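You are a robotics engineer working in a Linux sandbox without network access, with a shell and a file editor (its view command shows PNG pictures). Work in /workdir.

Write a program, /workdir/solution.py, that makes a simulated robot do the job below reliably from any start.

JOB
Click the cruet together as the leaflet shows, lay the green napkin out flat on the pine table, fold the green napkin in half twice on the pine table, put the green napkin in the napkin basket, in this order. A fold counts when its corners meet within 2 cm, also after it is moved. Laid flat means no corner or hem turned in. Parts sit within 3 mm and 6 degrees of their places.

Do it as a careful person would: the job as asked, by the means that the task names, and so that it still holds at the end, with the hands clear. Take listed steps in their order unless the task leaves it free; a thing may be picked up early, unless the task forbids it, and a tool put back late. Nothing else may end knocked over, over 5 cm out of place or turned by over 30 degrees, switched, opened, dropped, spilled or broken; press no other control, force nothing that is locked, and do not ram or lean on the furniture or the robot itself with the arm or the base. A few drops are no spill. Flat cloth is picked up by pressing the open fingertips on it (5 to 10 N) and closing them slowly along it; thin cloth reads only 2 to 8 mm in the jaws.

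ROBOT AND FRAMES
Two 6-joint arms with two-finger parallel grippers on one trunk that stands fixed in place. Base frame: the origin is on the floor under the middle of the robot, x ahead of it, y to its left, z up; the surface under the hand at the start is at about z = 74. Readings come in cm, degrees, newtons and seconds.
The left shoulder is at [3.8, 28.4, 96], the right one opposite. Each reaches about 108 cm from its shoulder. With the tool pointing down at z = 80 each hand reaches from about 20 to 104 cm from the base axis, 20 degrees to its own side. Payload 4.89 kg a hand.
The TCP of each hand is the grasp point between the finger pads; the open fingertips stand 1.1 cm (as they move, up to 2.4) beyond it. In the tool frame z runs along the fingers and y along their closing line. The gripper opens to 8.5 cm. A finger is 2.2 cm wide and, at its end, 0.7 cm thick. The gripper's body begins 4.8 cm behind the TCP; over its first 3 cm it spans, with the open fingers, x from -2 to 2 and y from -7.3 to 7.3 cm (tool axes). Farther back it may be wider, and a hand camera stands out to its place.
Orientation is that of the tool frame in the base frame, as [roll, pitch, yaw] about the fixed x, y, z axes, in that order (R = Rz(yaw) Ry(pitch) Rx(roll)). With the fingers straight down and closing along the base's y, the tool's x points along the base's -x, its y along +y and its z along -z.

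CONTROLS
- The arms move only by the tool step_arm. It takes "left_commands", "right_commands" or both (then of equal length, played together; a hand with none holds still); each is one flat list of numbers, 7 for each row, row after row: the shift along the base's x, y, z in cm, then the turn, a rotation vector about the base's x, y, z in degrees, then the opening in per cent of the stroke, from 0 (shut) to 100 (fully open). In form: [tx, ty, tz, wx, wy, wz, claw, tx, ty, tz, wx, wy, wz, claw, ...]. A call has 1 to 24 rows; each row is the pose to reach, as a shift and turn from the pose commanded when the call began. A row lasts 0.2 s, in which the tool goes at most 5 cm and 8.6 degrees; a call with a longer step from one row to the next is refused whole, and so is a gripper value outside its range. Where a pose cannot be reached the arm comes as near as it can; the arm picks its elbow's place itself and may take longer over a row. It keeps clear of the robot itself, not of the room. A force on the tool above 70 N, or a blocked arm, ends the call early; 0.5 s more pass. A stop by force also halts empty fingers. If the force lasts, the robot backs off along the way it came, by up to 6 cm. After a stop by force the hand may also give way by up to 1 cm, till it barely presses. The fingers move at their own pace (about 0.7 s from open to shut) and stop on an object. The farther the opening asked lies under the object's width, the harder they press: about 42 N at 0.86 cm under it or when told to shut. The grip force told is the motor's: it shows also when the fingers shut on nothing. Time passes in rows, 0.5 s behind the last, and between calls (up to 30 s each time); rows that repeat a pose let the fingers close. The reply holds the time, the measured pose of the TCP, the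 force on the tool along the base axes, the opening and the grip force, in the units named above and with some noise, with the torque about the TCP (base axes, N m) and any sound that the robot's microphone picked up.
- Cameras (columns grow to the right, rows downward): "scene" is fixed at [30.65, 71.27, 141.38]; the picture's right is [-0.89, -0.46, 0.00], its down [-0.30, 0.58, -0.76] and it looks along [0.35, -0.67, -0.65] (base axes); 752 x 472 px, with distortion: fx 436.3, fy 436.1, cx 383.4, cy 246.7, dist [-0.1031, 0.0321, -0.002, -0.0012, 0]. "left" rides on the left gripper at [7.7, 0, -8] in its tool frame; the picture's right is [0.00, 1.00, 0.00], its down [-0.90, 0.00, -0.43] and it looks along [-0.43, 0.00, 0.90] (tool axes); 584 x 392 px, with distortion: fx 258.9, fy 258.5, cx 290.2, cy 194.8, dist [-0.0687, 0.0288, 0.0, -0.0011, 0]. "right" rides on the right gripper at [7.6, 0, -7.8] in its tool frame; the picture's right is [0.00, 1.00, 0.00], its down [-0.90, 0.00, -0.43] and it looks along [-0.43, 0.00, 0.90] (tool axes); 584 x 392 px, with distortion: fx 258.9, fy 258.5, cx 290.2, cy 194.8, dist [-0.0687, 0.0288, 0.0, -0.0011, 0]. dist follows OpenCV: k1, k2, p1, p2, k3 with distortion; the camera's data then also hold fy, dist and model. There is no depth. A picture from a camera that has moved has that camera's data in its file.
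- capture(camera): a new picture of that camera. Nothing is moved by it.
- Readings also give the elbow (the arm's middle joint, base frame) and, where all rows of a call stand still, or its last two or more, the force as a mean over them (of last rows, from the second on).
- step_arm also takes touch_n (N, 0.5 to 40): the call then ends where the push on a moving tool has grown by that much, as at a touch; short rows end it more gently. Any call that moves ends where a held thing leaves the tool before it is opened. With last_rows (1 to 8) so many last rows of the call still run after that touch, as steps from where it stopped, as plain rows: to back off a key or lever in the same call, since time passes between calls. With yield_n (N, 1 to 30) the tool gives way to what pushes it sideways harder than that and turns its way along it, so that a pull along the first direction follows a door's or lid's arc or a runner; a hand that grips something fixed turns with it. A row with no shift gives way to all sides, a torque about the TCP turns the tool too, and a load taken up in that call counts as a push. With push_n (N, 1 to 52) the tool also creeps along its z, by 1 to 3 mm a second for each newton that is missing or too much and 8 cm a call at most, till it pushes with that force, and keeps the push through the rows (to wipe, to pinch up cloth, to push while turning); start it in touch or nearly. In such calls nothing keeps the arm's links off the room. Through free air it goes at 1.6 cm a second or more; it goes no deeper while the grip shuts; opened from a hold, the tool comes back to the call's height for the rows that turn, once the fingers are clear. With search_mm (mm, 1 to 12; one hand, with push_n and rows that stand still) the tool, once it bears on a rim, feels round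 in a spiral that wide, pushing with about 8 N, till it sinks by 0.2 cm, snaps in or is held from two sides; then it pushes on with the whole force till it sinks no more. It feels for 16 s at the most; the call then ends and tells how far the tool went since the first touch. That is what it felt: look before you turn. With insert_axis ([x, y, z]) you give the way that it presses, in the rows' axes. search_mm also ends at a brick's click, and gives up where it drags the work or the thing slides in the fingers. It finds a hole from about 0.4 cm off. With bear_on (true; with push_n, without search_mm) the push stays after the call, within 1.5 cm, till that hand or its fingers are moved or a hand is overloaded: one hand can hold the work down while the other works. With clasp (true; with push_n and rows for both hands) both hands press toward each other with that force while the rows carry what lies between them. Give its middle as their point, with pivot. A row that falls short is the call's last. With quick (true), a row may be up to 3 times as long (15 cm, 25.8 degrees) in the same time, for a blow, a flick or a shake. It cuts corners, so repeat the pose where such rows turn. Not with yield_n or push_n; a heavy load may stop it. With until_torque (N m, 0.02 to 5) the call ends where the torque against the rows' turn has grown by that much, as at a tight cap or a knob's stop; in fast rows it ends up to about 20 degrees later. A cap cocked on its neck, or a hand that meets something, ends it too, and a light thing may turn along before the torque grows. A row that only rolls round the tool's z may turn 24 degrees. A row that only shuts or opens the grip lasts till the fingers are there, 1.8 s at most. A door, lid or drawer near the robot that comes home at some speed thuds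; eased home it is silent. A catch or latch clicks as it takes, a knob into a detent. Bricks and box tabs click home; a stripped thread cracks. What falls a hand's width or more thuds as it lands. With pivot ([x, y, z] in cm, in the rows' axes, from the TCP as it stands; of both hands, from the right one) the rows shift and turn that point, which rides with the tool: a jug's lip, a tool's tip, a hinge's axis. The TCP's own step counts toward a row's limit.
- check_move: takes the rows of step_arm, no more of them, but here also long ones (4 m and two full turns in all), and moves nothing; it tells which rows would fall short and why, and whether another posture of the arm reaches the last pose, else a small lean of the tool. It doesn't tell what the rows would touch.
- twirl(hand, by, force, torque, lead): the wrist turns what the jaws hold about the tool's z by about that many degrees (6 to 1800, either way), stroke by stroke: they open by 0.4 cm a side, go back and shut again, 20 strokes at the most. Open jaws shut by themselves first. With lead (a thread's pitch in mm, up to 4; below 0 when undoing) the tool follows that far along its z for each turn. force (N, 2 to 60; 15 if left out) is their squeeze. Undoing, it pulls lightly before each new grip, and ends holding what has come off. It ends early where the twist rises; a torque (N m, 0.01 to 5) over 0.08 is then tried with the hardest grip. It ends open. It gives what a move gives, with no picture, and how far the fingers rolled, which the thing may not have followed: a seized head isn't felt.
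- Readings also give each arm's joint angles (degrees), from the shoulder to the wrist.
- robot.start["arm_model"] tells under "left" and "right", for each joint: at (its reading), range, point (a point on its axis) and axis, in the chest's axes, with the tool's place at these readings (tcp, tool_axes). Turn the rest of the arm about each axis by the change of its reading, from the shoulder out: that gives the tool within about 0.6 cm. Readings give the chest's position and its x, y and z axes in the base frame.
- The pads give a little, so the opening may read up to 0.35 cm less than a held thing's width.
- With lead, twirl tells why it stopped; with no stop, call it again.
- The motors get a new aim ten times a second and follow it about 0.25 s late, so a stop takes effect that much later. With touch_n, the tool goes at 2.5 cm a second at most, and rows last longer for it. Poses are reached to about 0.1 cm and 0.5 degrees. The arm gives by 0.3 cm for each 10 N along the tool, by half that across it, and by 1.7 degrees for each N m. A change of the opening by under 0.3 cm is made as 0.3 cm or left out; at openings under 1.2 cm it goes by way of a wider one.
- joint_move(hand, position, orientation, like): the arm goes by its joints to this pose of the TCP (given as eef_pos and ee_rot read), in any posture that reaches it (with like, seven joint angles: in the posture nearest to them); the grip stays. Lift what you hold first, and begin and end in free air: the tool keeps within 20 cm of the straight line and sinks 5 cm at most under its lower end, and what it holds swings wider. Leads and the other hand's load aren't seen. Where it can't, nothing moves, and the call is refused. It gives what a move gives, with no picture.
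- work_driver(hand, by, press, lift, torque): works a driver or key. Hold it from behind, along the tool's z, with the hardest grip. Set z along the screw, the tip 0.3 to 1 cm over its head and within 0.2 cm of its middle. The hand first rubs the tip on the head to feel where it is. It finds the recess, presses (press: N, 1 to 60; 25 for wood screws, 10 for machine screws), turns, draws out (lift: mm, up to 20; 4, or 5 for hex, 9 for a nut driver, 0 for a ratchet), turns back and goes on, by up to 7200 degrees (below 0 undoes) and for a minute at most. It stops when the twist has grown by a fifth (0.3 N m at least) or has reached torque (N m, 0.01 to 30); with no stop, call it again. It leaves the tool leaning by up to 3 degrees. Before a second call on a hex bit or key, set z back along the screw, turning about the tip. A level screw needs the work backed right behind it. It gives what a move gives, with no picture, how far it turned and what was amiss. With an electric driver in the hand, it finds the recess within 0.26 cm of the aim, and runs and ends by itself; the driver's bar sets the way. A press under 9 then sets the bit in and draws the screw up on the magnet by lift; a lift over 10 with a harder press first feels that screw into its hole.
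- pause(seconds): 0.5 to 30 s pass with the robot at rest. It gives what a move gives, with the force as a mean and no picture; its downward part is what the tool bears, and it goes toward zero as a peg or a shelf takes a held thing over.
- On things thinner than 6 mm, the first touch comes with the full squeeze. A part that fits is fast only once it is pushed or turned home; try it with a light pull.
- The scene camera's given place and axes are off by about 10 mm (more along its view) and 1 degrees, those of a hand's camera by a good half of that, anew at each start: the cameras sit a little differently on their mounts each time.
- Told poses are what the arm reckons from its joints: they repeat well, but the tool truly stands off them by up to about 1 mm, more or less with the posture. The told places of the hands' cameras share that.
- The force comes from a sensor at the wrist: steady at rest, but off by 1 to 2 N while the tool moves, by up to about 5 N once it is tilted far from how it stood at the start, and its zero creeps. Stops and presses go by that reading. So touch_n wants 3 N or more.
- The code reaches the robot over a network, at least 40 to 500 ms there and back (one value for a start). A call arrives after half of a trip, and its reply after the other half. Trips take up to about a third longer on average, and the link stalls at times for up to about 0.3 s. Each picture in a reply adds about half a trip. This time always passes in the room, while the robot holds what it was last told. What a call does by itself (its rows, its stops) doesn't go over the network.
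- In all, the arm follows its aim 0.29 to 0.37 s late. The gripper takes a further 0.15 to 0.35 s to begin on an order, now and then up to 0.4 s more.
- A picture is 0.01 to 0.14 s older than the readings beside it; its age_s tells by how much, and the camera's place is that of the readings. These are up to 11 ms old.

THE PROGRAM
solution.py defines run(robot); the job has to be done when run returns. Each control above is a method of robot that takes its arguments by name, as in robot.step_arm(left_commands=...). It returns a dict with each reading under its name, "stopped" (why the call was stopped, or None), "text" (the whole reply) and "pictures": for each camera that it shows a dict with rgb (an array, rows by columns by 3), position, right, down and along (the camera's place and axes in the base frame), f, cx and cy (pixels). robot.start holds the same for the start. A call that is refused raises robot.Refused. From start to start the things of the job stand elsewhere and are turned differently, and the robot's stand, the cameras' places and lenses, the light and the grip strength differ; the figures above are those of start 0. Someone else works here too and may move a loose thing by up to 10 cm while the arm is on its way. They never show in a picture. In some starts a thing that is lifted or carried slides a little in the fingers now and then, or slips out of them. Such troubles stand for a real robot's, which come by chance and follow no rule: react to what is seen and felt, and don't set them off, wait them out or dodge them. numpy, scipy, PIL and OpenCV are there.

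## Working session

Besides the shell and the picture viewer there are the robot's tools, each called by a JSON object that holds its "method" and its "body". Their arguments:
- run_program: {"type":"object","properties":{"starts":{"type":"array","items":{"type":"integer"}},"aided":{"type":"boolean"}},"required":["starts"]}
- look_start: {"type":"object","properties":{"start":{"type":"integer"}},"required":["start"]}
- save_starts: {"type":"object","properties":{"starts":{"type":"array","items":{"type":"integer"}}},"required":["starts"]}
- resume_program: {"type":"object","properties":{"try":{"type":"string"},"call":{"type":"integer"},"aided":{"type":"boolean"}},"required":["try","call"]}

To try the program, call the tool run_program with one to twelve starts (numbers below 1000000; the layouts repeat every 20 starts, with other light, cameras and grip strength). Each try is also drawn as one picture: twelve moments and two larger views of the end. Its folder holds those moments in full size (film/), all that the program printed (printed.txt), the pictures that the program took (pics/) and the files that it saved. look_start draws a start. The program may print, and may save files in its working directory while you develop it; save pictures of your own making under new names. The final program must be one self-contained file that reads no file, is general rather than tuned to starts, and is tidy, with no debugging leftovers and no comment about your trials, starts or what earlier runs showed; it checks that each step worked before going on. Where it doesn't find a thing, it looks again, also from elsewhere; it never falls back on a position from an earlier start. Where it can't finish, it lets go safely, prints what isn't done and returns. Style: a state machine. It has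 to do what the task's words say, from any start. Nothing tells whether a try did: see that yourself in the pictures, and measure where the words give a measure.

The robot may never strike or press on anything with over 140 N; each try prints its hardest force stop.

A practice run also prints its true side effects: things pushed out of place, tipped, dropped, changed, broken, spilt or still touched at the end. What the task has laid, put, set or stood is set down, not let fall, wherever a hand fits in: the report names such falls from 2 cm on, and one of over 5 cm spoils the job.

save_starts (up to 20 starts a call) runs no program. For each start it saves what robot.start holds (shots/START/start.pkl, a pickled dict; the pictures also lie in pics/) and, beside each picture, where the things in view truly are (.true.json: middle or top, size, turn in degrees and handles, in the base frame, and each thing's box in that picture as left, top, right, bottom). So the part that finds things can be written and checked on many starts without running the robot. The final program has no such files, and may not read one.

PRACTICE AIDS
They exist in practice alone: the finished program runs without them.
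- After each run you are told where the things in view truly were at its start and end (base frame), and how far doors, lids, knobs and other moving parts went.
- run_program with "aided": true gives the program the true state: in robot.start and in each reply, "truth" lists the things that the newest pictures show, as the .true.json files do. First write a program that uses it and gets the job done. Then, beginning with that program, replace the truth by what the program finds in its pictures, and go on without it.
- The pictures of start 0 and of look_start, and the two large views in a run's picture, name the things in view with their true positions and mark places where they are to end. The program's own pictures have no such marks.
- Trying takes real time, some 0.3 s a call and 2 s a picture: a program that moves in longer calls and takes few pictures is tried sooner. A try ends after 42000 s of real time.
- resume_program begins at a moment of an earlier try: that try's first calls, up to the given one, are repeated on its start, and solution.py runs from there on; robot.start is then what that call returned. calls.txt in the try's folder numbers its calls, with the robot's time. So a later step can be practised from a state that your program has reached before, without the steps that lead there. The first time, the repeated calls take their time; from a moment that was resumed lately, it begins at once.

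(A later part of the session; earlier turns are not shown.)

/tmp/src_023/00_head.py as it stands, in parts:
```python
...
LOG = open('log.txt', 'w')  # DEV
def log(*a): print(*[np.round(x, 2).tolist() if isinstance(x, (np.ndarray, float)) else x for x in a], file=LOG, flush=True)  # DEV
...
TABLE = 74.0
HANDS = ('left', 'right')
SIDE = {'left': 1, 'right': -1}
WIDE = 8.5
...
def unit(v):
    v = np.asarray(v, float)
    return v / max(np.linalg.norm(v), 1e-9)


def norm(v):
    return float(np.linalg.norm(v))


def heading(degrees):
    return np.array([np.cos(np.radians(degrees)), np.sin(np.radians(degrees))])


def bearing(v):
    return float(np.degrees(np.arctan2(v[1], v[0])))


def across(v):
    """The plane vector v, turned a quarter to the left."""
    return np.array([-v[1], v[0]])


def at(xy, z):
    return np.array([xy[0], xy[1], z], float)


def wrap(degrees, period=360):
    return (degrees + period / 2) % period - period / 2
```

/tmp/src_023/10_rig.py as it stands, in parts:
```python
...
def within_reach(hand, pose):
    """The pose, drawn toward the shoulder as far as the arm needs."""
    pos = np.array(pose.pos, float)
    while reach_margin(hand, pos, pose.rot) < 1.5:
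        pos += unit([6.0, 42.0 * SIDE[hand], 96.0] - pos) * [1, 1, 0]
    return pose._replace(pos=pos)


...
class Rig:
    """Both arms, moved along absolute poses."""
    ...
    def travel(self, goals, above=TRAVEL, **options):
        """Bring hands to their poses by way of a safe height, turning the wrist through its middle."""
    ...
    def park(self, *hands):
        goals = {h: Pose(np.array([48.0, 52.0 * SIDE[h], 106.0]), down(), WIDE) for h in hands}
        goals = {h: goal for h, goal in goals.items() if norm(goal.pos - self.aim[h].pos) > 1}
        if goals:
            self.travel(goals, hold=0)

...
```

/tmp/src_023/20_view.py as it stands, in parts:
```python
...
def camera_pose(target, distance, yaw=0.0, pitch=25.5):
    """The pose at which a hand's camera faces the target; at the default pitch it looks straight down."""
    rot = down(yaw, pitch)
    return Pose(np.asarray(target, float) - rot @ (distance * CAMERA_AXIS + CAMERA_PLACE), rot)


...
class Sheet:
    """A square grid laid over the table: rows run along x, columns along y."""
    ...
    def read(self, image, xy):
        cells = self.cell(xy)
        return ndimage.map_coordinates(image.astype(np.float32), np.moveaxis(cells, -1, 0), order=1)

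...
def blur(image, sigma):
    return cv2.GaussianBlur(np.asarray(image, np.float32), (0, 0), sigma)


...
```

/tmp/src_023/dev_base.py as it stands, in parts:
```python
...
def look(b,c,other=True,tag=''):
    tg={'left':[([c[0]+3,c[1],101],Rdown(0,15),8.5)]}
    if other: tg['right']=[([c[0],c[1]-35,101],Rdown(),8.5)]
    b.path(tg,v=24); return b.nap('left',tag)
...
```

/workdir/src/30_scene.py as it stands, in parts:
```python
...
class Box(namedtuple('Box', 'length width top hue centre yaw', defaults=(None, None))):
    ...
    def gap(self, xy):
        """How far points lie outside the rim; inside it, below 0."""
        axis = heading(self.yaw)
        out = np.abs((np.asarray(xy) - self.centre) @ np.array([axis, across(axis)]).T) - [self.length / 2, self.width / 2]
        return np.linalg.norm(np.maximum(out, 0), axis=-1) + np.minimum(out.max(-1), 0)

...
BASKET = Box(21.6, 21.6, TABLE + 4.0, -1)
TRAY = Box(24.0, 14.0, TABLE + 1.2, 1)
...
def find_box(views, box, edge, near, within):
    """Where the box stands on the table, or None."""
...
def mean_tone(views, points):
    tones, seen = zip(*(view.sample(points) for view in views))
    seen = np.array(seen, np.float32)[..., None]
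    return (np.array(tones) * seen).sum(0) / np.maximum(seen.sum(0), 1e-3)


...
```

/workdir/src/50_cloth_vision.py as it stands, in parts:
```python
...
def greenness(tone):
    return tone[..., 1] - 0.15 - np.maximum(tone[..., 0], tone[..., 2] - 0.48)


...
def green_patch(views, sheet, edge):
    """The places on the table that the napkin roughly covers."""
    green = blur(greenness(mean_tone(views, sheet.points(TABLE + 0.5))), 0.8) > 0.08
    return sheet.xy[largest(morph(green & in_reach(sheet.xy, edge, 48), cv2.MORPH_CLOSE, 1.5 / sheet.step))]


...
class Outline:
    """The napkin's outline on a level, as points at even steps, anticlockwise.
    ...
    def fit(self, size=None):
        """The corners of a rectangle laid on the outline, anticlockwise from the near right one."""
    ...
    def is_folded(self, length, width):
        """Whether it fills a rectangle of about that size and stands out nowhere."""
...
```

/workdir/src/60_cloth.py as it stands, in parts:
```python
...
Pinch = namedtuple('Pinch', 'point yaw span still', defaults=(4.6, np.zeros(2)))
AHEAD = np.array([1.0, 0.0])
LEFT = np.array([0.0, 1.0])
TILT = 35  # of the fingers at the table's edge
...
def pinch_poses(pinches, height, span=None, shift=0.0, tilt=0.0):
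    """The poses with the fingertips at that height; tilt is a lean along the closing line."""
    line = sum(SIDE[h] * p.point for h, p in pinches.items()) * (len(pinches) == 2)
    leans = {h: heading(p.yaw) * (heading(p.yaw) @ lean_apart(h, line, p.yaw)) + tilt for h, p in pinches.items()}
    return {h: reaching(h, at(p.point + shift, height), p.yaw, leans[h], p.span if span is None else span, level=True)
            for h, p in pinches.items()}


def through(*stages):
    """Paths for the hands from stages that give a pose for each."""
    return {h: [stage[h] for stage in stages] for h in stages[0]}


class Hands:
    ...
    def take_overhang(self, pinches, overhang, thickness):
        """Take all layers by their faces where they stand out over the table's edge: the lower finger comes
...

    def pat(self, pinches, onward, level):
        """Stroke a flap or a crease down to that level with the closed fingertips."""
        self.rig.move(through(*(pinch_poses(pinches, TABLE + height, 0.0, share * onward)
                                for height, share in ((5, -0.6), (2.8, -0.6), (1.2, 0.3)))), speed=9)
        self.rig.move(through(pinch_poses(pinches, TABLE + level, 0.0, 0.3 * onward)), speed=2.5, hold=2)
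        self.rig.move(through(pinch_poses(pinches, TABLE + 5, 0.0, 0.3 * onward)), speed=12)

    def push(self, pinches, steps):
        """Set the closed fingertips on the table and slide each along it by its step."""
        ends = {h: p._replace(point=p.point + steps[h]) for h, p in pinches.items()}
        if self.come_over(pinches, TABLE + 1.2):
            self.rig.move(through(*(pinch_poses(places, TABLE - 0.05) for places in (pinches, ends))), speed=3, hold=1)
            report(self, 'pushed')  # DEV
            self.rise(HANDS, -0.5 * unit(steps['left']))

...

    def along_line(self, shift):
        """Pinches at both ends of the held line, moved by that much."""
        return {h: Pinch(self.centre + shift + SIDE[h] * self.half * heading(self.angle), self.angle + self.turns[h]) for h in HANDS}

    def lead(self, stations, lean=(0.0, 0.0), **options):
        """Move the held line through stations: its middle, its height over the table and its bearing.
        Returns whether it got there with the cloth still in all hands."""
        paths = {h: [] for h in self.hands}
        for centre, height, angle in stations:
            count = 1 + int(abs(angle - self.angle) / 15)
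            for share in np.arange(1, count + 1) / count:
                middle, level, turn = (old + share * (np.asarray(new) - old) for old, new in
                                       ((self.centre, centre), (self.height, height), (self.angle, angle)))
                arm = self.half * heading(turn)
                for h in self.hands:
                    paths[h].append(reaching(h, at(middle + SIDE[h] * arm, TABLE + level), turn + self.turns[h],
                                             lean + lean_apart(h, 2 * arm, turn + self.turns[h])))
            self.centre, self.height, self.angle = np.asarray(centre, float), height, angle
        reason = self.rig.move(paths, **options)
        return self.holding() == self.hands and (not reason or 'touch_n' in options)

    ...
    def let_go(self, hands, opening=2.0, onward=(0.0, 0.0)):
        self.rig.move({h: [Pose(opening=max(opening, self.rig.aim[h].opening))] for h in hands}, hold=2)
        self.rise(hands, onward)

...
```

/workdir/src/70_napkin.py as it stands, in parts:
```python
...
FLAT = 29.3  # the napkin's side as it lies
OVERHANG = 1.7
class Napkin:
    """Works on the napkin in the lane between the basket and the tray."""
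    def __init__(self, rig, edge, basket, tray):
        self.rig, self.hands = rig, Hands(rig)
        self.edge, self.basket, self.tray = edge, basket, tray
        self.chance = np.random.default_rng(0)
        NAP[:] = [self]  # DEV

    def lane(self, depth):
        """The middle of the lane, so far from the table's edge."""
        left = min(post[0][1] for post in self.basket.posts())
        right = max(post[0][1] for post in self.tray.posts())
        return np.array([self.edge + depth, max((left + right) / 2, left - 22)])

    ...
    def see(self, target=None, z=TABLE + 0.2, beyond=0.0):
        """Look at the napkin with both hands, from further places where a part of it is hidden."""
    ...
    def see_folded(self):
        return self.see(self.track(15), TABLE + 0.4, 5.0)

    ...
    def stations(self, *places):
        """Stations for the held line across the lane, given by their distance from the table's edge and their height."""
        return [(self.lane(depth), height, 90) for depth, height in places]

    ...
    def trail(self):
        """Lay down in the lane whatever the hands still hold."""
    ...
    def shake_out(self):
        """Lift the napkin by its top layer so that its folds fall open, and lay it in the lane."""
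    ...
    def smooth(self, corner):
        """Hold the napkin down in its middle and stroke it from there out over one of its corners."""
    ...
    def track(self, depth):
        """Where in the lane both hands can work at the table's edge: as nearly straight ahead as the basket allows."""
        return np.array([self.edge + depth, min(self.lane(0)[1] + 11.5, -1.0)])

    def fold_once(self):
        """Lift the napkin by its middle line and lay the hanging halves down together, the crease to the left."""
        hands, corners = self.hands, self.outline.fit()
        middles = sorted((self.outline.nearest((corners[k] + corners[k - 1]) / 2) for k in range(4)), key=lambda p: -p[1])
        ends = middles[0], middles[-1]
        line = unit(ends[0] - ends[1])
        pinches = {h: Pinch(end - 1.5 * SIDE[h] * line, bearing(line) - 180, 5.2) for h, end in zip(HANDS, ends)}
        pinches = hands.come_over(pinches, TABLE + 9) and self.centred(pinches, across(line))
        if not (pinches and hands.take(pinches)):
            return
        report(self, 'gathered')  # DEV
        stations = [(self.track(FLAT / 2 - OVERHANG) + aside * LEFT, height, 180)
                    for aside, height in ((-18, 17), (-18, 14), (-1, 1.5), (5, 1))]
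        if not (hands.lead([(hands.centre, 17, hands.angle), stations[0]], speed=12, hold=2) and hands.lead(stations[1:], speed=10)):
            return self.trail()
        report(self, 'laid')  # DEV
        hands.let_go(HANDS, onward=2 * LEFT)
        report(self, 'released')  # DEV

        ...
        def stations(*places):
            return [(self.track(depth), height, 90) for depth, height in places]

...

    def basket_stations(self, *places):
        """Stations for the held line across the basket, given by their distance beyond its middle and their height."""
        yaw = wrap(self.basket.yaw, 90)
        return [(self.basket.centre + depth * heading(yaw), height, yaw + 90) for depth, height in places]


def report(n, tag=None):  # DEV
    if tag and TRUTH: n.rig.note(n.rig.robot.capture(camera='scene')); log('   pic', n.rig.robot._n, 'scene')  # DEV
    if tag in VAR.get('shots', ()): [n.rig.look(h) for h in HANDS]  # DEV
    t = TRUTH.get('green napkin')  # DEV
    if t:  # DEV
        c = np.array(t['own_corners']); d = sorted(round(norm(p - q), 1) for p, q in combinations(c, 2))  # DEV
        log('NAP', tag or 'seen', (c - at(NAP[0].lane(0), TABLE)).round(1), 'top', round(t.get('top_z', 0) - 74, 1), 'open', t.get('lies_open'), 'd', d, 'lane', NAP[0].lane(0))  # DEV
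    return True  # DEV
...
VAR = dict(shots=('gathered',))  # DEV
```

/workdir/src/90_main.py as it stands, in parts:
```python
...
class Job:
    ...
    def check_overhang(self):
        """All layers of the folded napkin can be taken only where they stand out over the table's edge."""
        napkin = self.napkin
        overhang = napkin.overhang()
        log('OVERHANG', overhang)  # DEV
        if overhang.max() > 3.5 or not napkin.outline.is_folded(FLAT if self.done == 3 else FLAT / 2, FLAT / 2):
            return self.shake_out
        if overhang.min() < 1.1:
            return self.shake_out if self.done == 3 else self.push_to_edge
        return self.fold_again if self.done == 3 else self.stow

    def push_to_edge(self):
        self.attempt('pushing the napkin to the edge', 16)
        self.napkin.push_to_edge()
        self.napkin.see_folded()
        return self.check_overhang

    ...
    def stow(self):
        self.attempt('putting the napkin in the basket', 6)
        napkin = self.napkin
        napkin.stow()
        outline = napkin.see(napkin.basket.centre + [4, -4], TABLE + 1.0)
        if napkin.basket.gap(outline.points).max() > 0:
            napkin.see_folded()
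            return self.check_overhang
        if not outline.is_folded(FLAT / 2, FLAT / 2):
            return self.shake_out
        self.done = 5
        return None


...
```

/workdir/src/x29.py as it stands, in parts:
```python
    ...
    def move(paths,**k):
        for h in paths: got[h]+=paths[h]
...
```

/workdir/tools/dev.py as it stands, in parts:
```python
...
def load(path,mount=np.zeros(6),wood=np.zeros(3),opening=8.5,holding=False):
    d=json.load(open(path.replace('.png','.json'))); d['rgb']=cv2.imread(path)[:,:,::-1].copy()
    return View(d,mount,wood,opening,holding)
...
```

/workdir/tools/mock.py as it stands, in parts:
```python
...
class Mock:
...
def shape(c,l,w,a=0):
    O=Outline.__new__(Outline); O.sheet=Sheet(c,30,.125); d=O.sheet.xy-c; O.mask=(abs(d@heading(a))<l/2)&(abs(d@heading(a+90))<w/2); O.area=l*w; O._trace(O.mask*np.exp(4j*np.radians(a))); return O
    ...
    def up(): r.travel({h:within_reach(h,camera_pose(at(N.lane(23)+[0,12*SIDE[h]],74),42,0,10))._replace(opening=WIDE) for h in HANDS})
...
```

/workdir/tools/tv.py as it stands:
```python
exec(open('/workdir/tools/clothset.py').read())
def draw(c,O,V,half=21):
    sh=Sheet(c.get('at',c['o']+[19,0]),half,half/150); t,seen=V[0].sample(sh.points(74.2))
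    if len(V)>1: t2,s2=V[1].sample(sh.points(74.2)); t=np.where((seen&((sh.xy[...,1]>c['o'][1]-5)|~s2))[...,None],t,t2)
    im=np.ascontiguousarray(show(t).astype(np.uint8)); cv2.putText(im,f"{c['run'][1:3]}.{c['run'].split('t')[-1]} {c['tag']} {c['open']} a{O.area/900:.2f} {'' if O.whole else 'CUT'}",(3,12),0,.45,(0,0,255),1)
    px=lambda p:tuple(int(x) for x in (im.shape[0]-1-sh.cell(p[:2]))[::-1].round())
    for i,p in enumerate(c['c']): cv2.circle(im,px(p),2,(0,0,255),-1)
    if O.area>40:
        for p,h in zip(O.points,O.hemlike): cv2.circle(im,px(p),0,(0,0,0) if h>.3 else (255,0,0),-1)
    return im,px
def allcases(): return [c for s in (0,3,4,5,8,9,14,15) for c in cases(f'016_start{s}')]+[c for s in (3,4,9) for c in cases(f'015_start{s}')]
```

```bash
cd /workdir && cat src/30_scene.py src/40_cruet.py
```

```text
# ---------------------------------------------------------------- the table and what stands on it

BRIGHT = (1 / 3, 1 / 3, 1 / 3)
BLUE = (-1.0, 0.0, 1.0)


def wood_tone(view):
    """The colour that the table's wood has in this camera."""
    red, green, blue = view.tone[view.clear > 0].T
    warm = (red > green) & (green > blue + 0.1) & (green > np.median(green))
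    if warm.sum() < 2000:
        raise Trouble('the table is not in view')
    return np.array([np.median(channel[warm]) for channel in (red, green, blue)])


def find_mount(views):
    """The error of a camera's mount, from points that its pictures have in common."""
    sift = cv2.SIFT_create(nfeatures=1500, contrastThreshold=0.015)
    found = []
    for view in views:
        view.remount(np.zeros(6))
        grey = cv2.cvtColor(view.rgb, cv2.COLOR_RGB2GRAY)
        grey = np.clip(grey * (230 / np.percentile(grey, 95)), 0, 255).astype(np.uint8)
        keys, looks = sift.detectAndCompute(grey, view.clear)
        if len(keys) > 10:
            found.append((view, view.local_rays([key.pt for key in keys]), looks))

    def miss(a, rays_a, b, rays_b):
        """By how many pixels two rays miss each other, and the height at which they pass."""
        rays_a, rays_b = rays_a @ a.axes.T, rays_b @ b.axes.T
        normal = np.cross(rays_a, rays_b)
        sine = np.linalg.norm(normal, axis=1)
        depth = (np.cross(b.origin - a.origin, rays_b) * normal).sum(1) / sine ** 2
        gap = normal @ (b.origin - a.origin) / sine
        return gap * a.matrix[0, 0] / np.maximum(depth, 10), a.origin[2] + depth * rays_a[:, 2]

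    ties = []
    for (a, rays_a, looks_a), (b, rays_b, looks_b) in combinations(found, 2):
        pairs = [(m.queryIdx, m.trainIdx) for m, rival in cv2.BFMatcher().knnMatch(looks_a, looks_b, k=2)
                 if m.distance < 0.8 * rival.distance]
        i, j = np.array(pairs, int).reshape(-1, 2).T
        gap, height = miss(a, rays_a[i], b, rays_b[j])
        sound = (np.abs(gap) < 25) & (height > TABLE - 6) & (height < TABLE + 16)
        ties.append((a, rays_a[i[sound]], b, rays_b[j[sound]]))

    def misses(mount):
        for view in views:
            view.remount(mount)
        return np.concatenate([miss(*tie)[0] for tie in ties] + [mount / 2])

    mount = np.zeros(6)
    for scale in (4.0, 1.5, 0.5):
        mount = least_squares(misses, mount, loss='cauchy', f_scale=scale).x
    agreeing = (np.abs(misses(mount)) < 1).sum()
    log('mount', mount, agreeing)  # DEV
    return mount if agreeing > 150 else None


def find_table_edge(views):
    """The x of the table's front edge."""
    sheet = Sheet((45.0, -10.0), 35.0, 0.25)
    edges = Edges(views, sheet, TABLE, BRIGHT, faint=1.0)
    strength = -edges.field[..., 0].sum(1) / (edges.weight.sum(1) + 40)
    row = int(np.argmax(strength))
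    return float(sheet.place([row, 0])[0]) if strength[row] > 0.4 else None


class Box(namedtuple('Box', 'length width top hue centre yaw', defaults=(None, None))):
    """A rectangular rim; hue tells whether its floor is bluer (1) or redder (-1) than the table."""

    def gap(self, xy):
        """How far points lie outside the rim; inside it, below 0."""
        axis = heading(self.yaw)
        out = np.abs((np.asarray(xy) - self.centre) @ np.array([axis, across(axis)]).T) - [self.length / 2, self.width / 2]
        return np.linalg.norm(np.maximum(out, 0), axis=-1) + np.minimum(out.max(-1), 0)

    def posts(self):
        return [(self.centre + point, 0.3, self.top) for point in rectangle(self.length, self.width, self.yaw)[0][::4]]


BASKET = Box(21.6, 21.6, TABLE + 4.0, -1)
TRAY = Box(24.0, 14.0, TABLE + 1.2, 1)


def in_reach(xy, edge, depth=42):
    """Whether places lie on the part of the table where the work is done."""
    return (xy[..., 0] > edge + 0.5) & (xy[..., 0] < edge + depth)


def find_box(views, box, edge, near, within):
    """Where the box stands on the table, or None."""
    def best(centre, half, step, yaws):
        sheet = Sheet(centre, half + norm([box.length, box.width]) / 2, step)
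        rim = Edges(views, sheet, box.top, BLUE if box.hue > 0 else None, faint=0.12)
        tone, size = mean_tone(views, sheet.points(box.top)), int(0.8 * box.width / step)
        blueness = colour(tone)[..., 1]
        floor = np.minimum(cv2.blur(box.hue * np.minimum(blueness, 2 - 3 * blueness), (size, size)), 0.15)
        floor -= cv2.blur(np.float32(greenness(tone) > 0.08), (size, size))
        allowed = (np.abs(sheet.xy - centre).max(-1) <= half) & in_reach(sheet.xy, edge)
        floor = np.where(allowed, 1.5 * floor, -9)
        return max((sheet.peak(floor + rim.match(rectangle(box.length, box.width, yaw))) + (yaw,) for yaw in yaws),
                   key=lambda found: found[1])

    turn = 45 if box.length == box.width else 90
    centre, _, yaw = best(np.asarray(near), within, 0.5, np.arange(-turn, turn, 4))
    centre, score, yaw = best(centre, 1.0, 0.15, yaw + np.arange(-3, 3.1, 1))
    log('box', box.width, centre, yaw, score)  # DEV
    return box._replace(centre=centre, yaw=float(yaw)) if score > 0.6 else None


def mean_tone(views, points):
    tones, seen = zip(*(view.sample(points) for view in views))
    seen = np.array(seen, np.float32)[..., None]
    return (np.array(tones) * seen).sum(0) / np.maximum(seen.sum(0), 1e-3)


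def colour(tone):
    """Lightness, blueness and redness."""
    return np.stack([tone.mean(-1), tone[..., 2] - tone[..., 0], tone[..., 0] - tone[..., 1]], -1)


# ---------------------------------------------------------------- seeing the cruet

# face: radius and height of the circle that a part shows from above; hues: the range of its colour;
# hold: how high over its foot the fingertips take it; rest and rim: the heights of its seat.
Part = namedtuple('Part', 'name width height face hues hold socket rest rim snaps')
WHITE = ((-0.25, 0.2, -0.4), (1.2, 0.8, 0.03))
BLACK = ((-3.0, -0.05, -0.4), (-0.4, 0.9, 0.12))
PICKS = ((-2.0, -1.0, 0.05), (-0.35, -0.05, 0.8))
BROWN = ((-1.0, -0.6, 0.08), (-0.1, 0.0, 0.45))
PLATE, RING, TUBE = TABLE + 1.2, TABLE + 2.3, TABLE + 3.0
SALT = Part('salt pot', 3.0, 5.0, (1.32, 4.35), WHITE, 2.6, 'white', PLATE, RING, False)
PEPPER = Part('pepper pot', 3.0, 5.0, (1.32, 4.35), BLACK, 2.6, 'black', PLATE, RING, False)
WHITE_TOP = Part('white top', 3.5, 1.4, (1.73, 1.25), WHITE, 0.3, 'white', PLATE + 4.1, PLATE + 5, True)
BLACK_TOP = Part('black top', 3.5, 1.4, (1.73, 1.25), BLACK, 0.3, 'black', PLATE + 4.1, PLATE + 5, True)
HOLDER = Part('pick holder', 3.0, 5.5, (1.37, 4.35), PICKS, 2.4, 'red', PLATE, RING, False)
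HANDLE = Part('handle', 2.2, 12.0, (1.08, 11.5), BROWN, 9.6, 'centre', PLATE, TUBE, True)
PARTS = (SALT, PEPPER, WHITE_TOP, BLACK_TOP, HOLDER, HANDLE)
STAND_RADIUS, SOCKET_CIRCLE = 5.8, 3.6


def find_part(views, part, foot, near, within, allowed=None):
    """Where an upright part stands with its foot at that height, and how well it matches there."""
    radius, height = part.face
    step = 0.04 if within < 2 else 0.12
    sheet = Sheet(near, within + radius + 0.5, step)
    score = Edges(views, sheet, foot + height, faint=0.7 if within < 2 else 0.25).match(circle(radius))
    low, high = np.array(part.hues)
    misfits = []
    for view in views:
        tone, seen = view.sample(sheet.points(foot + height))
        hues = blur(colour(tone), 0.4 * radius / step)
        misfits.append(np.where(seen, (np.maximum(low - hues, 0) + np.maximum(hues - high, 0)).sum(-1), np.nan))
    misfits = np.sort(np.array(misfits), axis=0)
    counted = np.isfinite(misfits).sum(0)
    misfit = np.take_along_axis(misfits, (np.maximum(counted, 1)[None] - 1) // 2, 0)[0]
    score = score - 2 * np.nan_to_num(misfit, nan=1.0)
    inside = np.linalg.norm(sheet.xy - near, axis=-1) <= within
    return sheet.peak(np.where(inside & (allowed(sheet.xy) if allowed else True), score, -9))


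def find_disc(views, edge, near, within):
    """The stand's blue disc, or None."""
    sheet = Sheet(near, within + STAND_RADIUS + 1, 0.2)
    score = Edges(views, sheet, PLATE - 0.2, BLUE, faint=0.4).match(circle(STAND_RADIUS))
    centre, score = sheet.peak(score * in_reach(sheet.xy, edge))
    log('disc', centre, score)  # DEV
    return centre if score > 0.4 else None


def find_sockets(views, centre, filled):
    """The middle of the stand and its sockets by colour. filled: the part that each one shows on top."""
    sheet = Sheet(centre, STAND_RADIUS + 1.5, 0.04)
    disc = Edges(views, sheet, PLATE - 0.2, BLUE, faint=1.5).match(circle(STAND_RADIUS))
    tube = -Edges(views, sheet, TUBE - 0.1, BRIGHT, faint=1.5).match(circle(0.48))
    walls = Edges(views, sheet, RING - 0.1, BRIGHT, faint=1.5)
    ring = walls.match(circle(1.9)) - walls.match(circle(1.57))
    centres = Sheet(centre, 0.5, 0.04).xy.reshape(-1, 1, 2)
    angles = np.arange(0, 120, 0.5)
    score = sheet.read(2 * disc + tube, centres) + sum(
        sheet.read(ring, centres + SOCKET_CIRCLE * heading(angles + turn).T) for turn in (0, 120, 240))
    i, j = np.unravel_index(np.argmax(score), score.shape)
    centre = centres[i, 0]
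    places = [centre + SOCKET_CIRCLE * heading(angles[j] + turn) for turn in (0, 120, 240)]

    def likeness(name, place):
        part = filled.get(name)
        radius, z = (0.8 * part.face[0], part.rest + part.face[1]) if part else (0.7, PLATE)
        samples = [view.sample(np.column_stack([circle(radius, place)[0], np.full(90, z)])) for view in views]
        hues = [colour(tone[seen]) for tone, seen in samples if seen.any()]
        if not hues:
            return 0.0
        light, _, red = np.percentile(np.vstack(hues), [[25], [50], [75]], axis=0)[:, 0].diagonal()
        return {'red': 3 * red, 'white': light - red, 'black': -light - red}[name]

    names = ('red', 'white', 'black')
    table = [[likeness(name, place) for place in places] for name in names]
    order = max(permutations(range(3)), key=lambda order: sum(row[k] for row, k in zip(table, order)))
    log('sockets', centre, angles[j], score[i, j], order, np.array(table))  # DEV
    return {'centre': centre, **{name: places[k] for name, k in zip(names, order)}}


# ---------------------------------------------------------------- putting the cruet together

class Cruet:
    """Finds the stand and the parts and seats them with the right hand."""

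    HAND = 'right'

    def __init__(self, rig, edge, tray, stand):
        self.rig, self.edge, self.tray = rig, edge, tray
        self.sockets = {'centre': stand}
        self.seated = []
        self.places = {}
        self.held = None

    def filled(self):
        return {part.socket: part for part in self.seated}

    def foot(self, place):
        return TABLE + 0.4 * bool(self.tray.gap(place) < 0)

    def posts(self, but=None):
        """All that stands in the hand's way."""
        loose = [(place, part.width / 2, self.foot(place) + part.height)
                 for part, place in self.places.items() if part is not but]
        seated = [(self.sockets[part.socket], part.width / 2, part.rest + part.height)
                  for part in self.seated if but is None or part.socket != but.socket or self.held is None]
        return loose + seated + self.tray.posts()

    def roomy_yaw(self, pos, opening, posts):
        return max(range(-90, 91, 10), key=lambda yaw: min(clearance(pos, yaw, opening, posts), 1.5) - abs(yaw) / 250)

    def see_stand(self):
        """Measure the stand from two sides; returns the pictures."""
        for distance in (24, 24, 40, 46):
            near = self.sockets['centre']
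            views = [self.rig.view(self.HAND, at(near, RING), distance + 4 * (HANDLE in self.seated), yaw, pitch)
                     for yaw, pitch in ((0, 22), (-30, -8))]
            centre = find_disc(views, self.edge, near, distance - 8)
            if centre is not None:
                self.sockets = find_sockets(views, centre, self.filled())
                if norm(centre - near) < 4 and distance < 30:
                    return views
                return self.see_stand() if distance > 30 else views
        raise Trouble('the cruet stand is not to be found')

    def see_parts(self, wide=False):
        """Find the loose parts that stand upright on or around the tray."""
        near = self.tray.centre
        views = [self.rig.view(self.HAND, at(near, TABLE + 2), 42 if wide else 32, yaw, pitch)
                 for yaw, pitch in (((30, 25), (-30, 10), (0, -5)) if wide else ((0, 20), (45, -5), (-45, -5)))]
        self.tray = find_box(views, TRAY, self.edge, near, 14) or self.tray
        stand = find_disc(views, self.edge, self.sockets['centre'], 12)
        stand = self.sockets['centre'] if stand is None else stand

        def allowed(xy):
            return (np.linalg.norm(xy - stand, axis=-1) > STAND_RADIUS + 0.8) & in_reach(xy, self.edge)

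        self.places = {}
        for part in PARTS:
            if part not in self.seated:
                place, score = find_part(views, part, TABLE + 0.3, near, 32 if wide else 22, allowed)
                log('part', part.name, place, score)  # DEV
                if score > 0.5:
                    self.places[part] = place

    def stand_route(self, obstacles):
        """A way for the stand over bare table to the tray's right, where it leaves room for the napkin."""
        start, tray = self.sockets['centre'], self.tray
        right = tray.centre[1] - np.abs(rectangle(tray.length, tray.width, tray.yaw)[0][:, 1]).max()
        routes = []
        for depth, sway, spare in product(np.arange(18, 30, 2), (0, 3, 6, -3), (10.5, 13, 16)):
            goal = np.array([max(tray.centre[0] + 2, self.edge + 14), right - spare])
            back = tray.centre[0] + depth
            route = np.array([start, (back, start[1] + sway), (back, goal[1]), goal])
            track = np.vstack([np.linspace(a, b, 14) for a, b in zip(route, route[1:])])[2:]
            gap = min(tray.gap(track).min(), cKDTree(obstacles).query(track)[0].min()) - STAND_RADIUS
            routes.append((min(gap, 3.5) - 0.05 * (depth + abs(sway) + spare), route, track))
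        return max(routes, key=lambda entry: entry[0])[1:]

    def stand_is_aside(self):
        return self.sockets['centre'][1] < self.tray.centre[1] - 10

    def carry_stand(self, obstacles):
        """Take the stand by the inner walls of two sockets and carry it just over the table."""
        rig, hand, posts = self.rig, self.HAND, self.posts()
        self.see_stand()
        centre = self.sockets['centre']
        route, track = self.stand_route(np.vstack([obstacles, *self.places.values()]))
        height = PLATE + 0.2 + tip(4.5)
        grips = []
        for a, b in combinations(('red', 'white', 'black'), 2):
            offset = (self.sockets[a] + self.sockets[b]) / 2 - centre
            yaw = yaw_closing(self.sockets[a] - self.sockets[b])
            gap = min(clearance(at(point + offset, height), yaw, 5.4, posts) for point in track[::2])
            grips.append((min(gap, 2) - abs(yaw) / 100, offset, yaw))
        _, offset, yaw = max(grips, key=lambda grip: grip[0])
        rig.travel({hand: Pose(at(centre + offset, height + 7), down(yaw), WIDE)})
        now = find_disc([rig.look(hand)], self.edge, centre, 3)
        if now is None or norm(now - centre) > 0.45:
            return
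        rig.go_exactly(hand, at(centre + offset, height + 2), opening=5.4)
        if not rig.go(hand, at(centre + offset, height), touch_n=4) or rig.pos(hand)[2] < height + 0.3:
            rig.go(hand, opening=0.0, hold=2)
            if 3.3 < rig.width(hand) < 4.7:
                rig.go(hand, at(centre + offset, height + 0.6), speed=3)
                rig.move({hand: [Pose(at(point + offset, height + 0.6)) for point in route[1:]]}, speed=14)
                self.sockets['centre'] = rig.pos(hand)[:2] - offset
                if rig.width(hand) > 3:
                    rig.go(hand, at(rig.aim[hand].pos, height - 0.1), touch_n=5)
            if rig.width(hand) > 3:
                rig.go(hand, opening=5.4, hold=1)
        rig.shift(hand, 6 * UP)
        self.see_stand()

    def pick(self, part):
        """Take the part; False if it is not where it was seen or does not stay in the fingers."""
        rig, hand = self.rig, self.HAND
        place, opening = self.places[part], part.width + 1.4
        foot, posts = self.foot(place), self.posts(part)
        height = foot + part.hold + tip(part.width)
        yaw = self.roomy_yaw(at(place, height), opening, posts)
        hover = next(z for z in np.arange(foot + part.height + 6, TABLE + 30)
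                     if clearance(at(place, z), yaw, WIDE, posts) > 1)
        rig.travel({hand: Pose(at(place, hover), down(yaw), WIDE)})
        view = rig.look(hand)
        place, score = find_part([view], part, foot, find_part([view], part, foot, place, 2.0)[0], 0.5)
        log('hover', part.name, place, score)  # DEV
        if score < 0.3 or norm(place - self.places[part]) > 1.2:
            return False
        rig.go(hand, opening=opening)
        rig.go_exactly(hand, at(place, foot + part.height + 0.5 + tip(opening)))
        if rig.go(hand, at(place, height), touch_n=4):
            rig.shift(hand, 6 * UP)
            return False
        rig.go(hand, opening=0.0, hold=2)
        self.held = part
        if not self.holds():
            self.let_go(part)
            return False
        del self.places[part]
        return True

    def holds(self):
        return abs(self.rig.width(self.HAND) - self.held.width) < 0.45

    def let_go(self, part):
        self.rig.go(self.HAND, opening=part.width + 0.9, hold=1)
        self.rig.shift(self.HAND, (part.height - part.hold + 1) * UP, speed=10)
        self.held = None

    def bring(self, part):
        """Carry the part to just over its seat, looking once more whether the stand is still there."""
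        rig, hand = self.rig, self.HAND
        reach = part.hold + tip(part.width)
        for _ in range(4):
            seat, posts = self.sockets[part.socket], self.posts(part)
            yaw = self.roomy_yaw(at(seat, part.rest + reach), part.width + 0.9, posts)
            start = rig.aim[hand]
            spot = seat - 4 * down(yaw)[:2, 0]
            way = list(zip(np.linspace(start.pos[:2], spot, 12), np.linspace(yaw_of(start.rot), yaw, 12))) + [(seat, yaw)]
            places, radius, top = (np.array(column) for column in zip(*posts))
            under = cKDTree([xy for xy, _ in way]).query(places)[0] < radius + part.width / 2 + 1.2
            low = max([*top[under], TUBE, part.rim]) + 0.9 + reach
            height = next(z for z in np.arange(max(low, start.pos[2]), TABLE + 40, 0.5)
                          if all(clearance(at(xy, z), turn, part.width, posts) > 0.9 for xy, turn in way))
            rig.go(hand, at(start.pos, height), speed=10)
            if self.holds():
                rig.go(hand, at(spot, height), down(yaw), speed=14, hold=1)
            if not self.holds():
                return False
            view = rig.look(hand)
            centre = find_disc([view], self.edge, self.sockets['centre'], 14)
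            if centre is None or norm(centre - self.sockets['centre']) < 0.5:
                rig.go(hand, at(seat, height), speed=10)
                rig.go_exactly(hand, at(seat, part.rim + 0.5 + reach), speed=8)
                return self.holds()
            self.follow_stand(centre, height)
        return False

    def follow_stand(self, centre, height):
        """Measure a stand that has been moved, with the part still in the hand."""
        rig, hand, views = self.rig, self.HAND, []
        for yaw in (30, -30):
            rig.travel({hand: Pose(at(centre - 6 * down(yaw)[:2, 0], height + 4), down(yaw))}, above=height + 8)
            views.append(rig.look(hand))
        better = find_disc(views, self.edge, centre, 3)
        self.sockets = find_sockets(views, centre if better is None else better, self.filled())

    def seat(self, part):
        """Lower the part into its seat and press it home. Returns whether it was heard to snap in."""
        rig, hand = self.rig, self.HAND
        reach = part.hold + tip(part.width)
        bottom = at(rig.aim[hand].pos, part.rest + reach - 1.0)
        rig.go(hand, bottom, speed=1.5, touch_n=5)
        heard = rig.heard
        if rig.pos(hand)[2] - reach > part.rest + 0.5:
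            rig.go(hand, hold=5, push_n=14, search_mm=6)
            heard += rig.heard
        if 'snap' not in heard:
            rig.go(hand, hold=5, push_n=17 if part.snaps else 10)
            heard += rig.heard
        place = rig.pos(hand)[:2]
        rig.shift(hand, 0.25 * UP)
        self.let_go(part)
        return 'snap' in heard, place

    def press(self, part, place):
        """Press on the part with the fingertips until it snaps in."""
        rig, hand = self.rig, self.HAND
        top = part.rest + part.height + tip(0)
        rig.travel({hand: Pose(at(place, top + 1.5), None, 0.0)}, hold=4)
        rig.go(hand, at(place, top - 0.5), speed=1.5, touch_n=5)
        snapped = 'snap' in rig.heard
        for force in (28, 40, 52):
            if not snapped and rig.pos(hand)[2] < top + 0.55:
                rig.go(hand, hold=7, push_n=force)
                snapped = 'snap' in rig.heard
        rig.shift(hand, 4 * UP, speed=10)
        return snapped

    def sits(self, part):
        """Whether the part is seen upright in its seat."""
        self.seated.append(part)
        views = self.see_stand()
        self.seated.pop()
        seat = self.sockets[part.socket]
        place, score = find_part(views, part, part.rest, seat, 0.8)
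        log('sits', part.name, place - seat, score)  # DEV
        return score > 0.3 and norm(place - seat) < 0.35
```

```bash
cd /workdir && python3 - <<'EOF'
import re
p='src/70_napkin.py'; s=open(p).read()
a=s.index("        stations = [(self.track(FLAT / 2 - OVERHANG)"); b=s.index("    def basket_stations")
new='''        stations = [(self.track(FLAT / 2 + inside) + aside * LEFT, height, 180) for inside, aside, height in
                    ((1, -18, 17), (1, -18, 14), (1, -4, 1.8), (1, -1, VAR.get('low', 0.5)), (1, 1.5, VAR.get('low', 0.5)), (-OVERHANG, 5, VAR.get('low', 0.5) + 0.1))]
        if not (hands.lead([(hands.centre, 17, hands.angle), stations[0]], speed=12, hold=2)
                and hands.lead(stations[1:3], -VAR.get('lean', 15) * LEFT, speed=10)):
            return self.trail()
        report(self, 'down')  # DEV
        hands.lead(stations[3:5], -VAR.get('lean', 15) * LEFT, speed=5)  # DEV
        report(self, 'low')  # DEV
        if not hands.lead(stations[5:], -VAR.get('lean', 15) * LEFT, speed=5):
            return self.trail()
        report(self, 'laid')  # DEV
        hands.let_go(HANDS, onward=1.5 * LEFT)
        report(self, 'released')  # DEV

    def end_pinches(self, right, left, shift=0.0):
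        """Pinches that close along the lane, just inside the corners of one end of the folded napkin."""
        return {h: Pinch(corner + 1.4 * unit(other - corner) + shift * AHEAD, -90.0 * SIDE[h], 0.0)
                for h, corner, other in zip(HANDS, (left, right), (right, left))}

    def overhang(self):
        """How far the folded napkin stands out over the table's edge where the left and the right hand take it."""
        right, _, _, left = self.outline.fit()
        x, y = self.outline.points.T
        near = x < min(right[0], left[0]) + 6
        return self.edge - np.array([np.median(x[near][np.argsort(np.abs(y[near] - place))[:9]])
                                     for place in (left[1] - 2.2, right[1] + 2.2)])

    def push_to_edge(self):
        """Push the twice folded napkin out over the table's edge; what a push falls short is added to the next."""
        _, right, left, _ = self.outline.fit()
        steps = OVERHANG + 0.3 - self.overhang() + self.play
        self.hands.push(self.end_pinches(right, left, 2.2), {h: -step * AHEAD for h, step in zip(HANDS, steps)})
        self.see_folded()
        self.play += np.clip(OVERHANG + 0.3 - self.overhang(), -0.6, 0.6)

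    def take_end(self, thickness):
        right, _, _, left = self.outline.fit()
        pinches = self.end_pinches(np.array([self.edge, right[1]]), np.array([self.edge, left[1]]))
        return self.hands.take_overhang(pinches, self.overhang().max(), thickness)

    def on_track(self, *places):
        return [(self.track(depth), height, 90) for depth, height in places]

    def lying_end(self):
        """The middle of the strip's end that lies on the table while the other one is held up."""
        points = Outline([self.rig.look(h) for h in HANDS], self.track(8), self.edge, TABLE + 0.3, 3.0).points
        end = points[points[:, 0] < points[:, 0].min() + 5]
        middle = (end[:, 1].min() + end[:, 1].max()) / 2
        return np.array([np.median(end[np.abs(end[:, 1] - middle) < 5, 0]), middle])

    def fold_again(self):
        if self.take_end(0.4):
            report(self, 'gathered')  # DEV
            self.hands.lead(self.on_track((3, 8)), speed=18)
            self.double_over()

    def double_over(self):
        """Hang the strip from its held end, draw it back on to the table and swing that end over on to the other one."""
        hands, drawn, radius = self.hands, FLAT - 3.8, FLAT / 2 - 2.9
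        rise = [(drawn + 0.5 - radius, 0.8) + radius * heading(angle) for angle in (30, 60, 90)]
        if not (hands.lead(self.on_track((8, 24), (3, 31), (-3, 31), (-3, 16)), speed=18, hold=1)
                and hands.lead(self.on_track((15, 14), (drawn - 4, 5), (drawn, 3), *rise), speed=12, hold=1)):
            return self.trail()
        report(self, 'top')  # DEV

        # Where the strip lies askew, it is held askew: the hands have to turn twice as far.
        end = self.lying_end()
        way, flap = unit(self.track(drawn) - end), np.clip(FLAT - 0.6 - norm(self.track(drawn) - end), 2.6, 5.0)
        log('END', end - self.lane(0), flap, bearing(way))  # DEV
        fall = [(end + (FLAT / 2 - (FLAT / 2 - flap) * np.sin(np.radians(angle))) * way,
                 max(0.8 + radius * np.cos(np.radians(angle)), 1.6), 90 + bearing(way) * (1 + angle / 90))
                for angle in (15, 40, 65, 90)]
        if not hands.lead(fall, -TILT * across(heading(fall[-1][2])), speed=8):
            return self.trail()
        report(self, 'laid')  # DEV
        hands.set_hem_down(-way, flap - 1.3, TABLE)
        self.play = np.array([2.0, 1.4])

    def lies_at_edge(self):
        """Whether a part of the napkin has stayed on the table below the raised hands."""
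        sheet = Sheet(self.track(4), 3.0, 0.2)
        tone = mean_tone([self.rig.look(h) for h in HANDS], sheet.points(TABLE + 0.3))
        log('LEFT BEHIND', (blur(greenness(tone), 1.0) > 0.08).mean())  # DEV
        return (blur(greenness(tone), 1.0) > 0.08).mean() > 0.3

    def stow(self):
        """Take the folded napkin by its hems and draw it over the rim into the basket. Returns whether it was laid there."""
        hands = self.hands
        if not self.take_end(0.8):
            return False
        report(self, 'gathered')  # DEV
        if not hands.lead(self.on_track((2, 6), (7, 11), (12.5, 13)), speed=12, hold=1):
            return self.trail()
        report(self, 'top')  # DEV
        if self.lies_at_edge():
            return self.double_over()
        if not hands.lead(self.on_track((12, 20)) + self.basket_stations((-7, 22)), speed=14, hold=1):
            return self.trail()
        report(self, 'over')  # DEV
        views = [self.rig.look(h) for h in HANDS]
        self.basket = find_box(views, self.basket, self.edge, self.basket.centre, 12) or self.basket
        onward = heading(wrap(self.basket.yaw, 90))
        if not (hands.lead(self.basket_stations((-13, 20), (-13, 14.5)), speed=14, hold=1)
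                and hands.lead(self.basket_stations((-9, 10), (-4, 6.5), (1, 4.5), (4, 2.1)), -15 * onward, speed=8)):
            return self.trail()
        report(self, 'laid')  # DEV
        hands.set_hem_down(onward, 2.0, TABLE + 0.5)
        return True

'''
s=s[:a]+new+s[b:]
s=s.replace("        self.chance = np.random.default_rng(0)\n","        self.chance = np.random.default_rng(0)\n        self.play = np.zeros(2)\n")
open(p,'w').write(s)

p='src/60_cloth.py'; s=open(p).read()
a=s.index("    def pat("); b=s.index("    def push(")
s=s[:a]+'''    def set_hem_down(self, onward, flap, floor):
        """Let go of a held hem and stroke the flap that stands up from it down with the closed fingertips."""
        rig = self.rig
        pinches = {h: Pinch(self.centre + SIDE[h] * self.half * heading(self.angle), self.angle + self.turns[h], 0.0) for h in HANDS}

        def stages(*places):
            return through(*(pinch_poses(pinches, floor + height, shift=ahead * onward) for ahead, height in places))

        self.let_go(HANDS, 2.0, onward)
        report(self, 'released')  # DEV
        rig.move(stages((flap - 1.2, 5), (flap - 1.2, 2.8), (flap - 0.3, 1.2)), speed=9)
        rig.move(stages((flap - 0.3, 0.5)), speed=2.5, hold=2)
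        rig.move(stages((flap - 0.3, 7)), speed=12)

'''+s[b:]
a=s.index("    def along_line("); b=s.index("    def lead(")
s=s[:a]+s[b:]
open(p,'w').write(s)

p='src/90_main.py'; s=open(p).read()
s=s.replace("""        if overhang.min() < 1.1:
            return self.shake_out if self.done == 3 else self.push_to_edge
        return self.fold_again if self.done == 3 else self.stow
""","""        if self.done == 3:
            return self.fold_again if overhang.min() > 1.0 else self.shake_out
        return self.stow if overhang.min() > 1.6 else self.push_to_edge
""")
s=s.replace("""        self.napkin.push_to_edge()
        self.napkin.see_folded()
""","""        self.napkin.push_to_edge()
""")
s=s.replace("""        napkin.stow()
        outline = napkin.see(napkin.basket.centre + [4, -4], TABLE + 1.0)
        if napkin.basket.gap(outline.points).max() > 0:
            napkin.see_folded()
            return self.check_overhang
        if not outline.is_folded(FLAT / 2, FLAT / 2):
            return self.shake_out
""","""        if not napkin.stow():
            napkin.see_folded()
            return self.check_overhang
        outline = napkin.see(napkin.basket.centre + [4, -4], TABLE + 1.0)
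        if napkin.basket.gap(outline.points).max() > 0 or not outline.is_folded(FLAT / 2, FLAT / 2):
            return self.shake_out
""")
open(p,'w').write(s)
EOF
cat tools/mock.py | head -70; cat tools/dev.py | head -40
```

```text
exec(open('/workdir/tools/tv.py').read())
import copy
os.makedirs('/tmp/m',exist_ok=True); os.chdir('/tmp/m')
class Mock:
    Refused=ValueError
    def __init__(s):
        s.start=pickle.load(open('/workdir/shots/0/start.pkl','rb')); s.o={k:v for k,v in s.start.items()}; s._n=0; s.o['stopped']=None; s.o['text']=''; s.worst={}; s.lose=None
    def step_arm(s,**k):
        s._n+=1; s.o=dict(s.o); T=0
        for h in HANDS:
            if h+'_commands' in k:
                R=np.array(k[h+'_commands']).reshape(-1,7); assert len(R)<=24; T=len(R)*.2+.7
                assert np.linalg.norm(np.diff(np.vstack([np.zeros(3),R[:,:3]]),axis=0),axis=1).max()<=5
                p0=np.array(s.o[h+'_eef_pos']); r0=Rotation.from_euler('xyz',s.o[h+'_ee_rot'],degrees=True)
                for row in R:
                    p=p0+row[:3]; r=Rotation.from_rotvec(row[3:6],degrees=True)*r0; m=reach_margin(h,p,r.as_matrix())
                    if m<.3: s.worst[s._n,h]=(round(m,1),p.round(0).tolist())
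                s.o[h+'_eef_pos']=p.round(2).tolist(); s.o[h+'_ee_rot']=r.as_euler('xyz',degrees=True).tolist()
                s.o[h+'_gripper_width']=max(round(row[6]*.085,2),.3); s.o[h+'_grasp_force']=30 if row[6]<1 else 0
                if s.lose==h and p[2]>100 and row[6]<1: s.o[h+'_gripper_width']=0; s.lose=None
        s.o['time']=round(s.o['time']+T,1); return s.o
    def capture(s,camera): s._n+=1; return s.start
    def pause(s,seconds): return s.o
def shape(c,l,w,a=0):
    O=Outline.__new__(Outline); O.sheet=Sheet(c,30,.125); d=O.sheet.xy-c; O.mask=(abs(d@heading(a))<l/2)&(abs(d@heading(a+90))<w/2); O.area=l*w; O._trace(O.mask*np.exp(4j*np.radians(a))); return O
def moved(O,d):
    O=copy.deepcopy(O); O.points=O.points+d; O.sheet.xy=O.sheet.xy+d; O.sheet.corner=O.sheet.corner+d; return O
if __name__=='__main__':
  C=[c for c in allcases() if c['open']<.9 and c['tag'][-1] in 't0'][::2]; OS=[(Outline(vs(c),c['o']+[19,0]),c['o']) for c in C]
  for edge,by in ((51.5,17.5),(31.5,22.5),(46.5,32),(51.5,32),(36.5,16.3),(31.5,36)):
    m=Mock(); LOG=open('log.txt','w'); r=Rig(m); o=np.array([edge,by-32]); N=Napkin(r,edge,BASKET._replace(centre=o+[15,32],yaw=2),TRAY._replace(centre=o+[16,-35],yaw=7)); none=0
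    def up(): r.travel({h:within_reach(h,camera_pose(at(N.lane(23)+[0,12*SIDE[h]],74),42,0,10))._replace(opening=WIDE) for h in HANDS})
    for k,(O,o0) in enumerate(OS):
        up(); N.outline=moved(O,o-o0); p=N.hem_grips(); m.lose={3:'left',4:'right'}.get(k)
        if p: N.lay_out(p)
        else: none+=1; N.shake_out()
    t=m.o['time']; up(); N.outline=shape(N.lane(21),29.3,29.3,4); assert N.outline.flaws()==[]; N.smooth([0,1,2,3]); up(); N.fold_once(); up(); N.outline=shape(N.lane(19),14.5,29.3,3); N.fold_again(); up()
    N.outline=shape(N.lane(18)+[0,5],14.5,14.5,3); N.stow(); up(); N.outline=shape(N.basket.centre,14.5,14.5,3); N.shake_out(); up(); r.park(*HANDS)
    print(edge,by,m._n,'t/lay',round(t/len(OS)),'rest',round(m.o['time']-t),'none',none,m.worst); LOG.flush(); os.system("grep -E -B1 'CLOSE|Error|fell' log.txt | cut -c1-170 | head -8; grep -c TRAIL log.txt")
import sys,glob,json,os,types,pickle,numpy as np,cv2
_s=''.join(open(m).read() for m in sorted(glob.glob('/workdir/src/[0-9][0-9]_*.py'))).replace("open('log.txt', 'w')","__import__('sys').stdout if __import__('os').environ.get('V') else open('/dev/null','w')")
exec(compile(_s,'sol','exec'),globals())
def load(path,mount=np.zeros(6),wood=np.zeros(3),opening=8.5,holding=False):
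    d=json.load(open(path.replace('.png','.json'))); d['rgb']=cv2.imread(path)[:,:,::-1].copy()
    return View(d,mount,wood,opening,holding)
def truth0(i):
    th={}
    for c in ('scene','left','right'):
        for t in json.load(open(f'/workdir/shots/{i%20}/pics/000_{c}.true.json'))['things']: th[t['name']]=t
    return th
def sheet(ims,cols,path='/workdir/v/a.png',s=1):
    ims=[np.dstack([i]*3) if i.ndim==2 else i for i in ims]
    ims=[cv2.resize(np.clip(i,0,255).astype(np.uint8),None,fx=s,fy=s,interpolation=cv2.INTER_AREA if s<1 else cv2.INTER_CUBIC) for i in ims]
    H=max(i.shape[0] for i in ims); W=max(i.shape[1] for i in ims)
    ims=[cv2.copyMakeBorder(i,0,H-i.shape[0]+2,0,W-i.shape[1]+2,0) for i in ims]
    while len(ims)%cols: ims.append(ims[0]*0)
    cv2.imwrite(path,np.vstack([np.hstack(ims[i:i+cols]) for i in range(0,len(ims),cols)])[:,:,::-1])

np.set_printoptions(precision=2,suppress=True,linewidth=200)
def show(tone,wood=np.log([225,180,115])): return np.clip(np.exp(tone+wood)-6,0,255)[::-1,::-1]
def heat(m,lo=0,hi=1): return cv2.applyColorMap(np.clip((np.asarray(m,float)[::-1,::-1]-lo)/(hi-lo)*255,0,255).astype(np.uint8),cv2.COLORMAP_VIRIDIS)[:,:,::-1]
def views(run,h):
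    m,w=pickle.load(open('/workdir/v/cal.pkl','rb'))[run,h]
    return [load(f,m,w) for f in sorted(glob.glob(f'/workdir/runs/{run}/pics/*_{h}.png'))]
RUNS=[(f'012_start{i}',i) for i in (3,21,22,24,25,26,27,38)]
```

```bash
cd /workdir && cat > tools/mock3.py <<'EOF'
exec(open('/workdir/tools/mock.py').read().split("if __name__")[0])
for j,(edge,by) in enumerate(((51.5,17.5),(31.5,22.5),(46.5,32),(51.5,27.5),(36.5,16.3),(36.5,32.5),(46.5,37.5))):
    m=Mock(); LOG=open('log.txt','w'); r=Rig(m); o=np.array([edge,by-32]); N=Napkin(r,edge,BASKET._replace(centre=o+[15,32],yaw=2),TRAY._replace(centre=o+[16,-35],yaw=7))
    r.look=lambda h:None; N.centred=lambda p,*a:p; find_box=lambda *a:None; N.lying_end=lambda:N.track(0.2)+[0,1]; N.lies_at_edge=lambda:False; N.see_folded=lambda:up()
    def up(): r.travel({h:within_reach(h,camera_pose(at(N.lane(23)+[0,12*SIDE[h]],74),42,0,10))._replace(opening=WIDE) for h in HANDS})
    up(); N.outline=shape(N.lane(21),29.3,29.3,4); [(N.smooth(k),up()) for k in range(4)]; t=m.o['time']; N.fold_once(); up(); N.outline=shape(N.track(13)-[0,1.5],29.3,14.5,1); ov=N.overhang(); N.fold_again(); up()
    N.outline=shape(N.track(7.5),14.6,14.5,-4); ov2=N.overhang(); N.push_to_edge(); N.outline=shape(N.track(5.3),14.6,14.5,0); ok=N.stow(); up(); N.outline=shape(N.basket.centre,14.5,14.5,3); N.shake_out(); up(); r.park(*HANDS)
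    print(edge,by,m._n,ok,ov,ov2,'rest',round(m.o['time']-t),m.worst,flush=True); LOG.flush(); os.system("grep -E -B1 'CLOSE|Error|fell' log.txt | cut -c1-170 | head -8; grep -c TRAIL log.txt")
EOF
python3 tools/mock3.py 2>&1 | tail -30; python3 - <<'EOF'
exec(open('/workdir/tools/dev.py').read())
run='runs/040_start3'; m,w=pickle.load(open(f'{run}/cal.pkl','rb'))
import re
L=open(run+'/log.txt').read().split('\n')
for i,l in enumerate(L):
    if l.startswith('OVERHANG'):
        pics=[x.split() for x in L[:i] if x.startswith('   pic') and 'scene' not in x][-2:]
        vs=[load(glob.glob(f'{run}/pics/{160+int(p[1])}_{p[2]}.png')[0],m[p[2]],w[p[2]]) for p in pics]
        c=green_patch(vs,Sheet((56,-5),50,.4),36.5).mean(0); N=Napkin.__new__(Napkin); N.edge=36.5; N.outline=Outline(vs,c,36.5,74.4,5.0); print(l,N.overhang())
EOF
```

```text
51.5 17.5 98 True [1.63 1.5 ] [-0.63  0.05] rest 153 {}
1
31.5 22.5 99 True [1.63 1.5 ] [-0.63  0.05] rest 154 {}
1
46.5 32 99 True [1.63 1.5 ] [-0.63  0.05] rest 155 {}
1
51.5 27.5 99 True [1.63 1.5 ] [-0.63  0.05] rest 156 {}
1
36.5 16.3 98 True [1.63 1.5 ] [-0.63  0.05] rest 152 {}
1
36.5 32.5 99 True [1.63 1.5 ] [-0.63  0.05] rest 155 {}
1
46.5 37.5 99 True [1.63 1.5 ] [-0.63  0.05] rest 156 {}
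1Traceback (most recent call last):
  File "<stdin>", line 8, in <module>
IndexError: list index out of range
```

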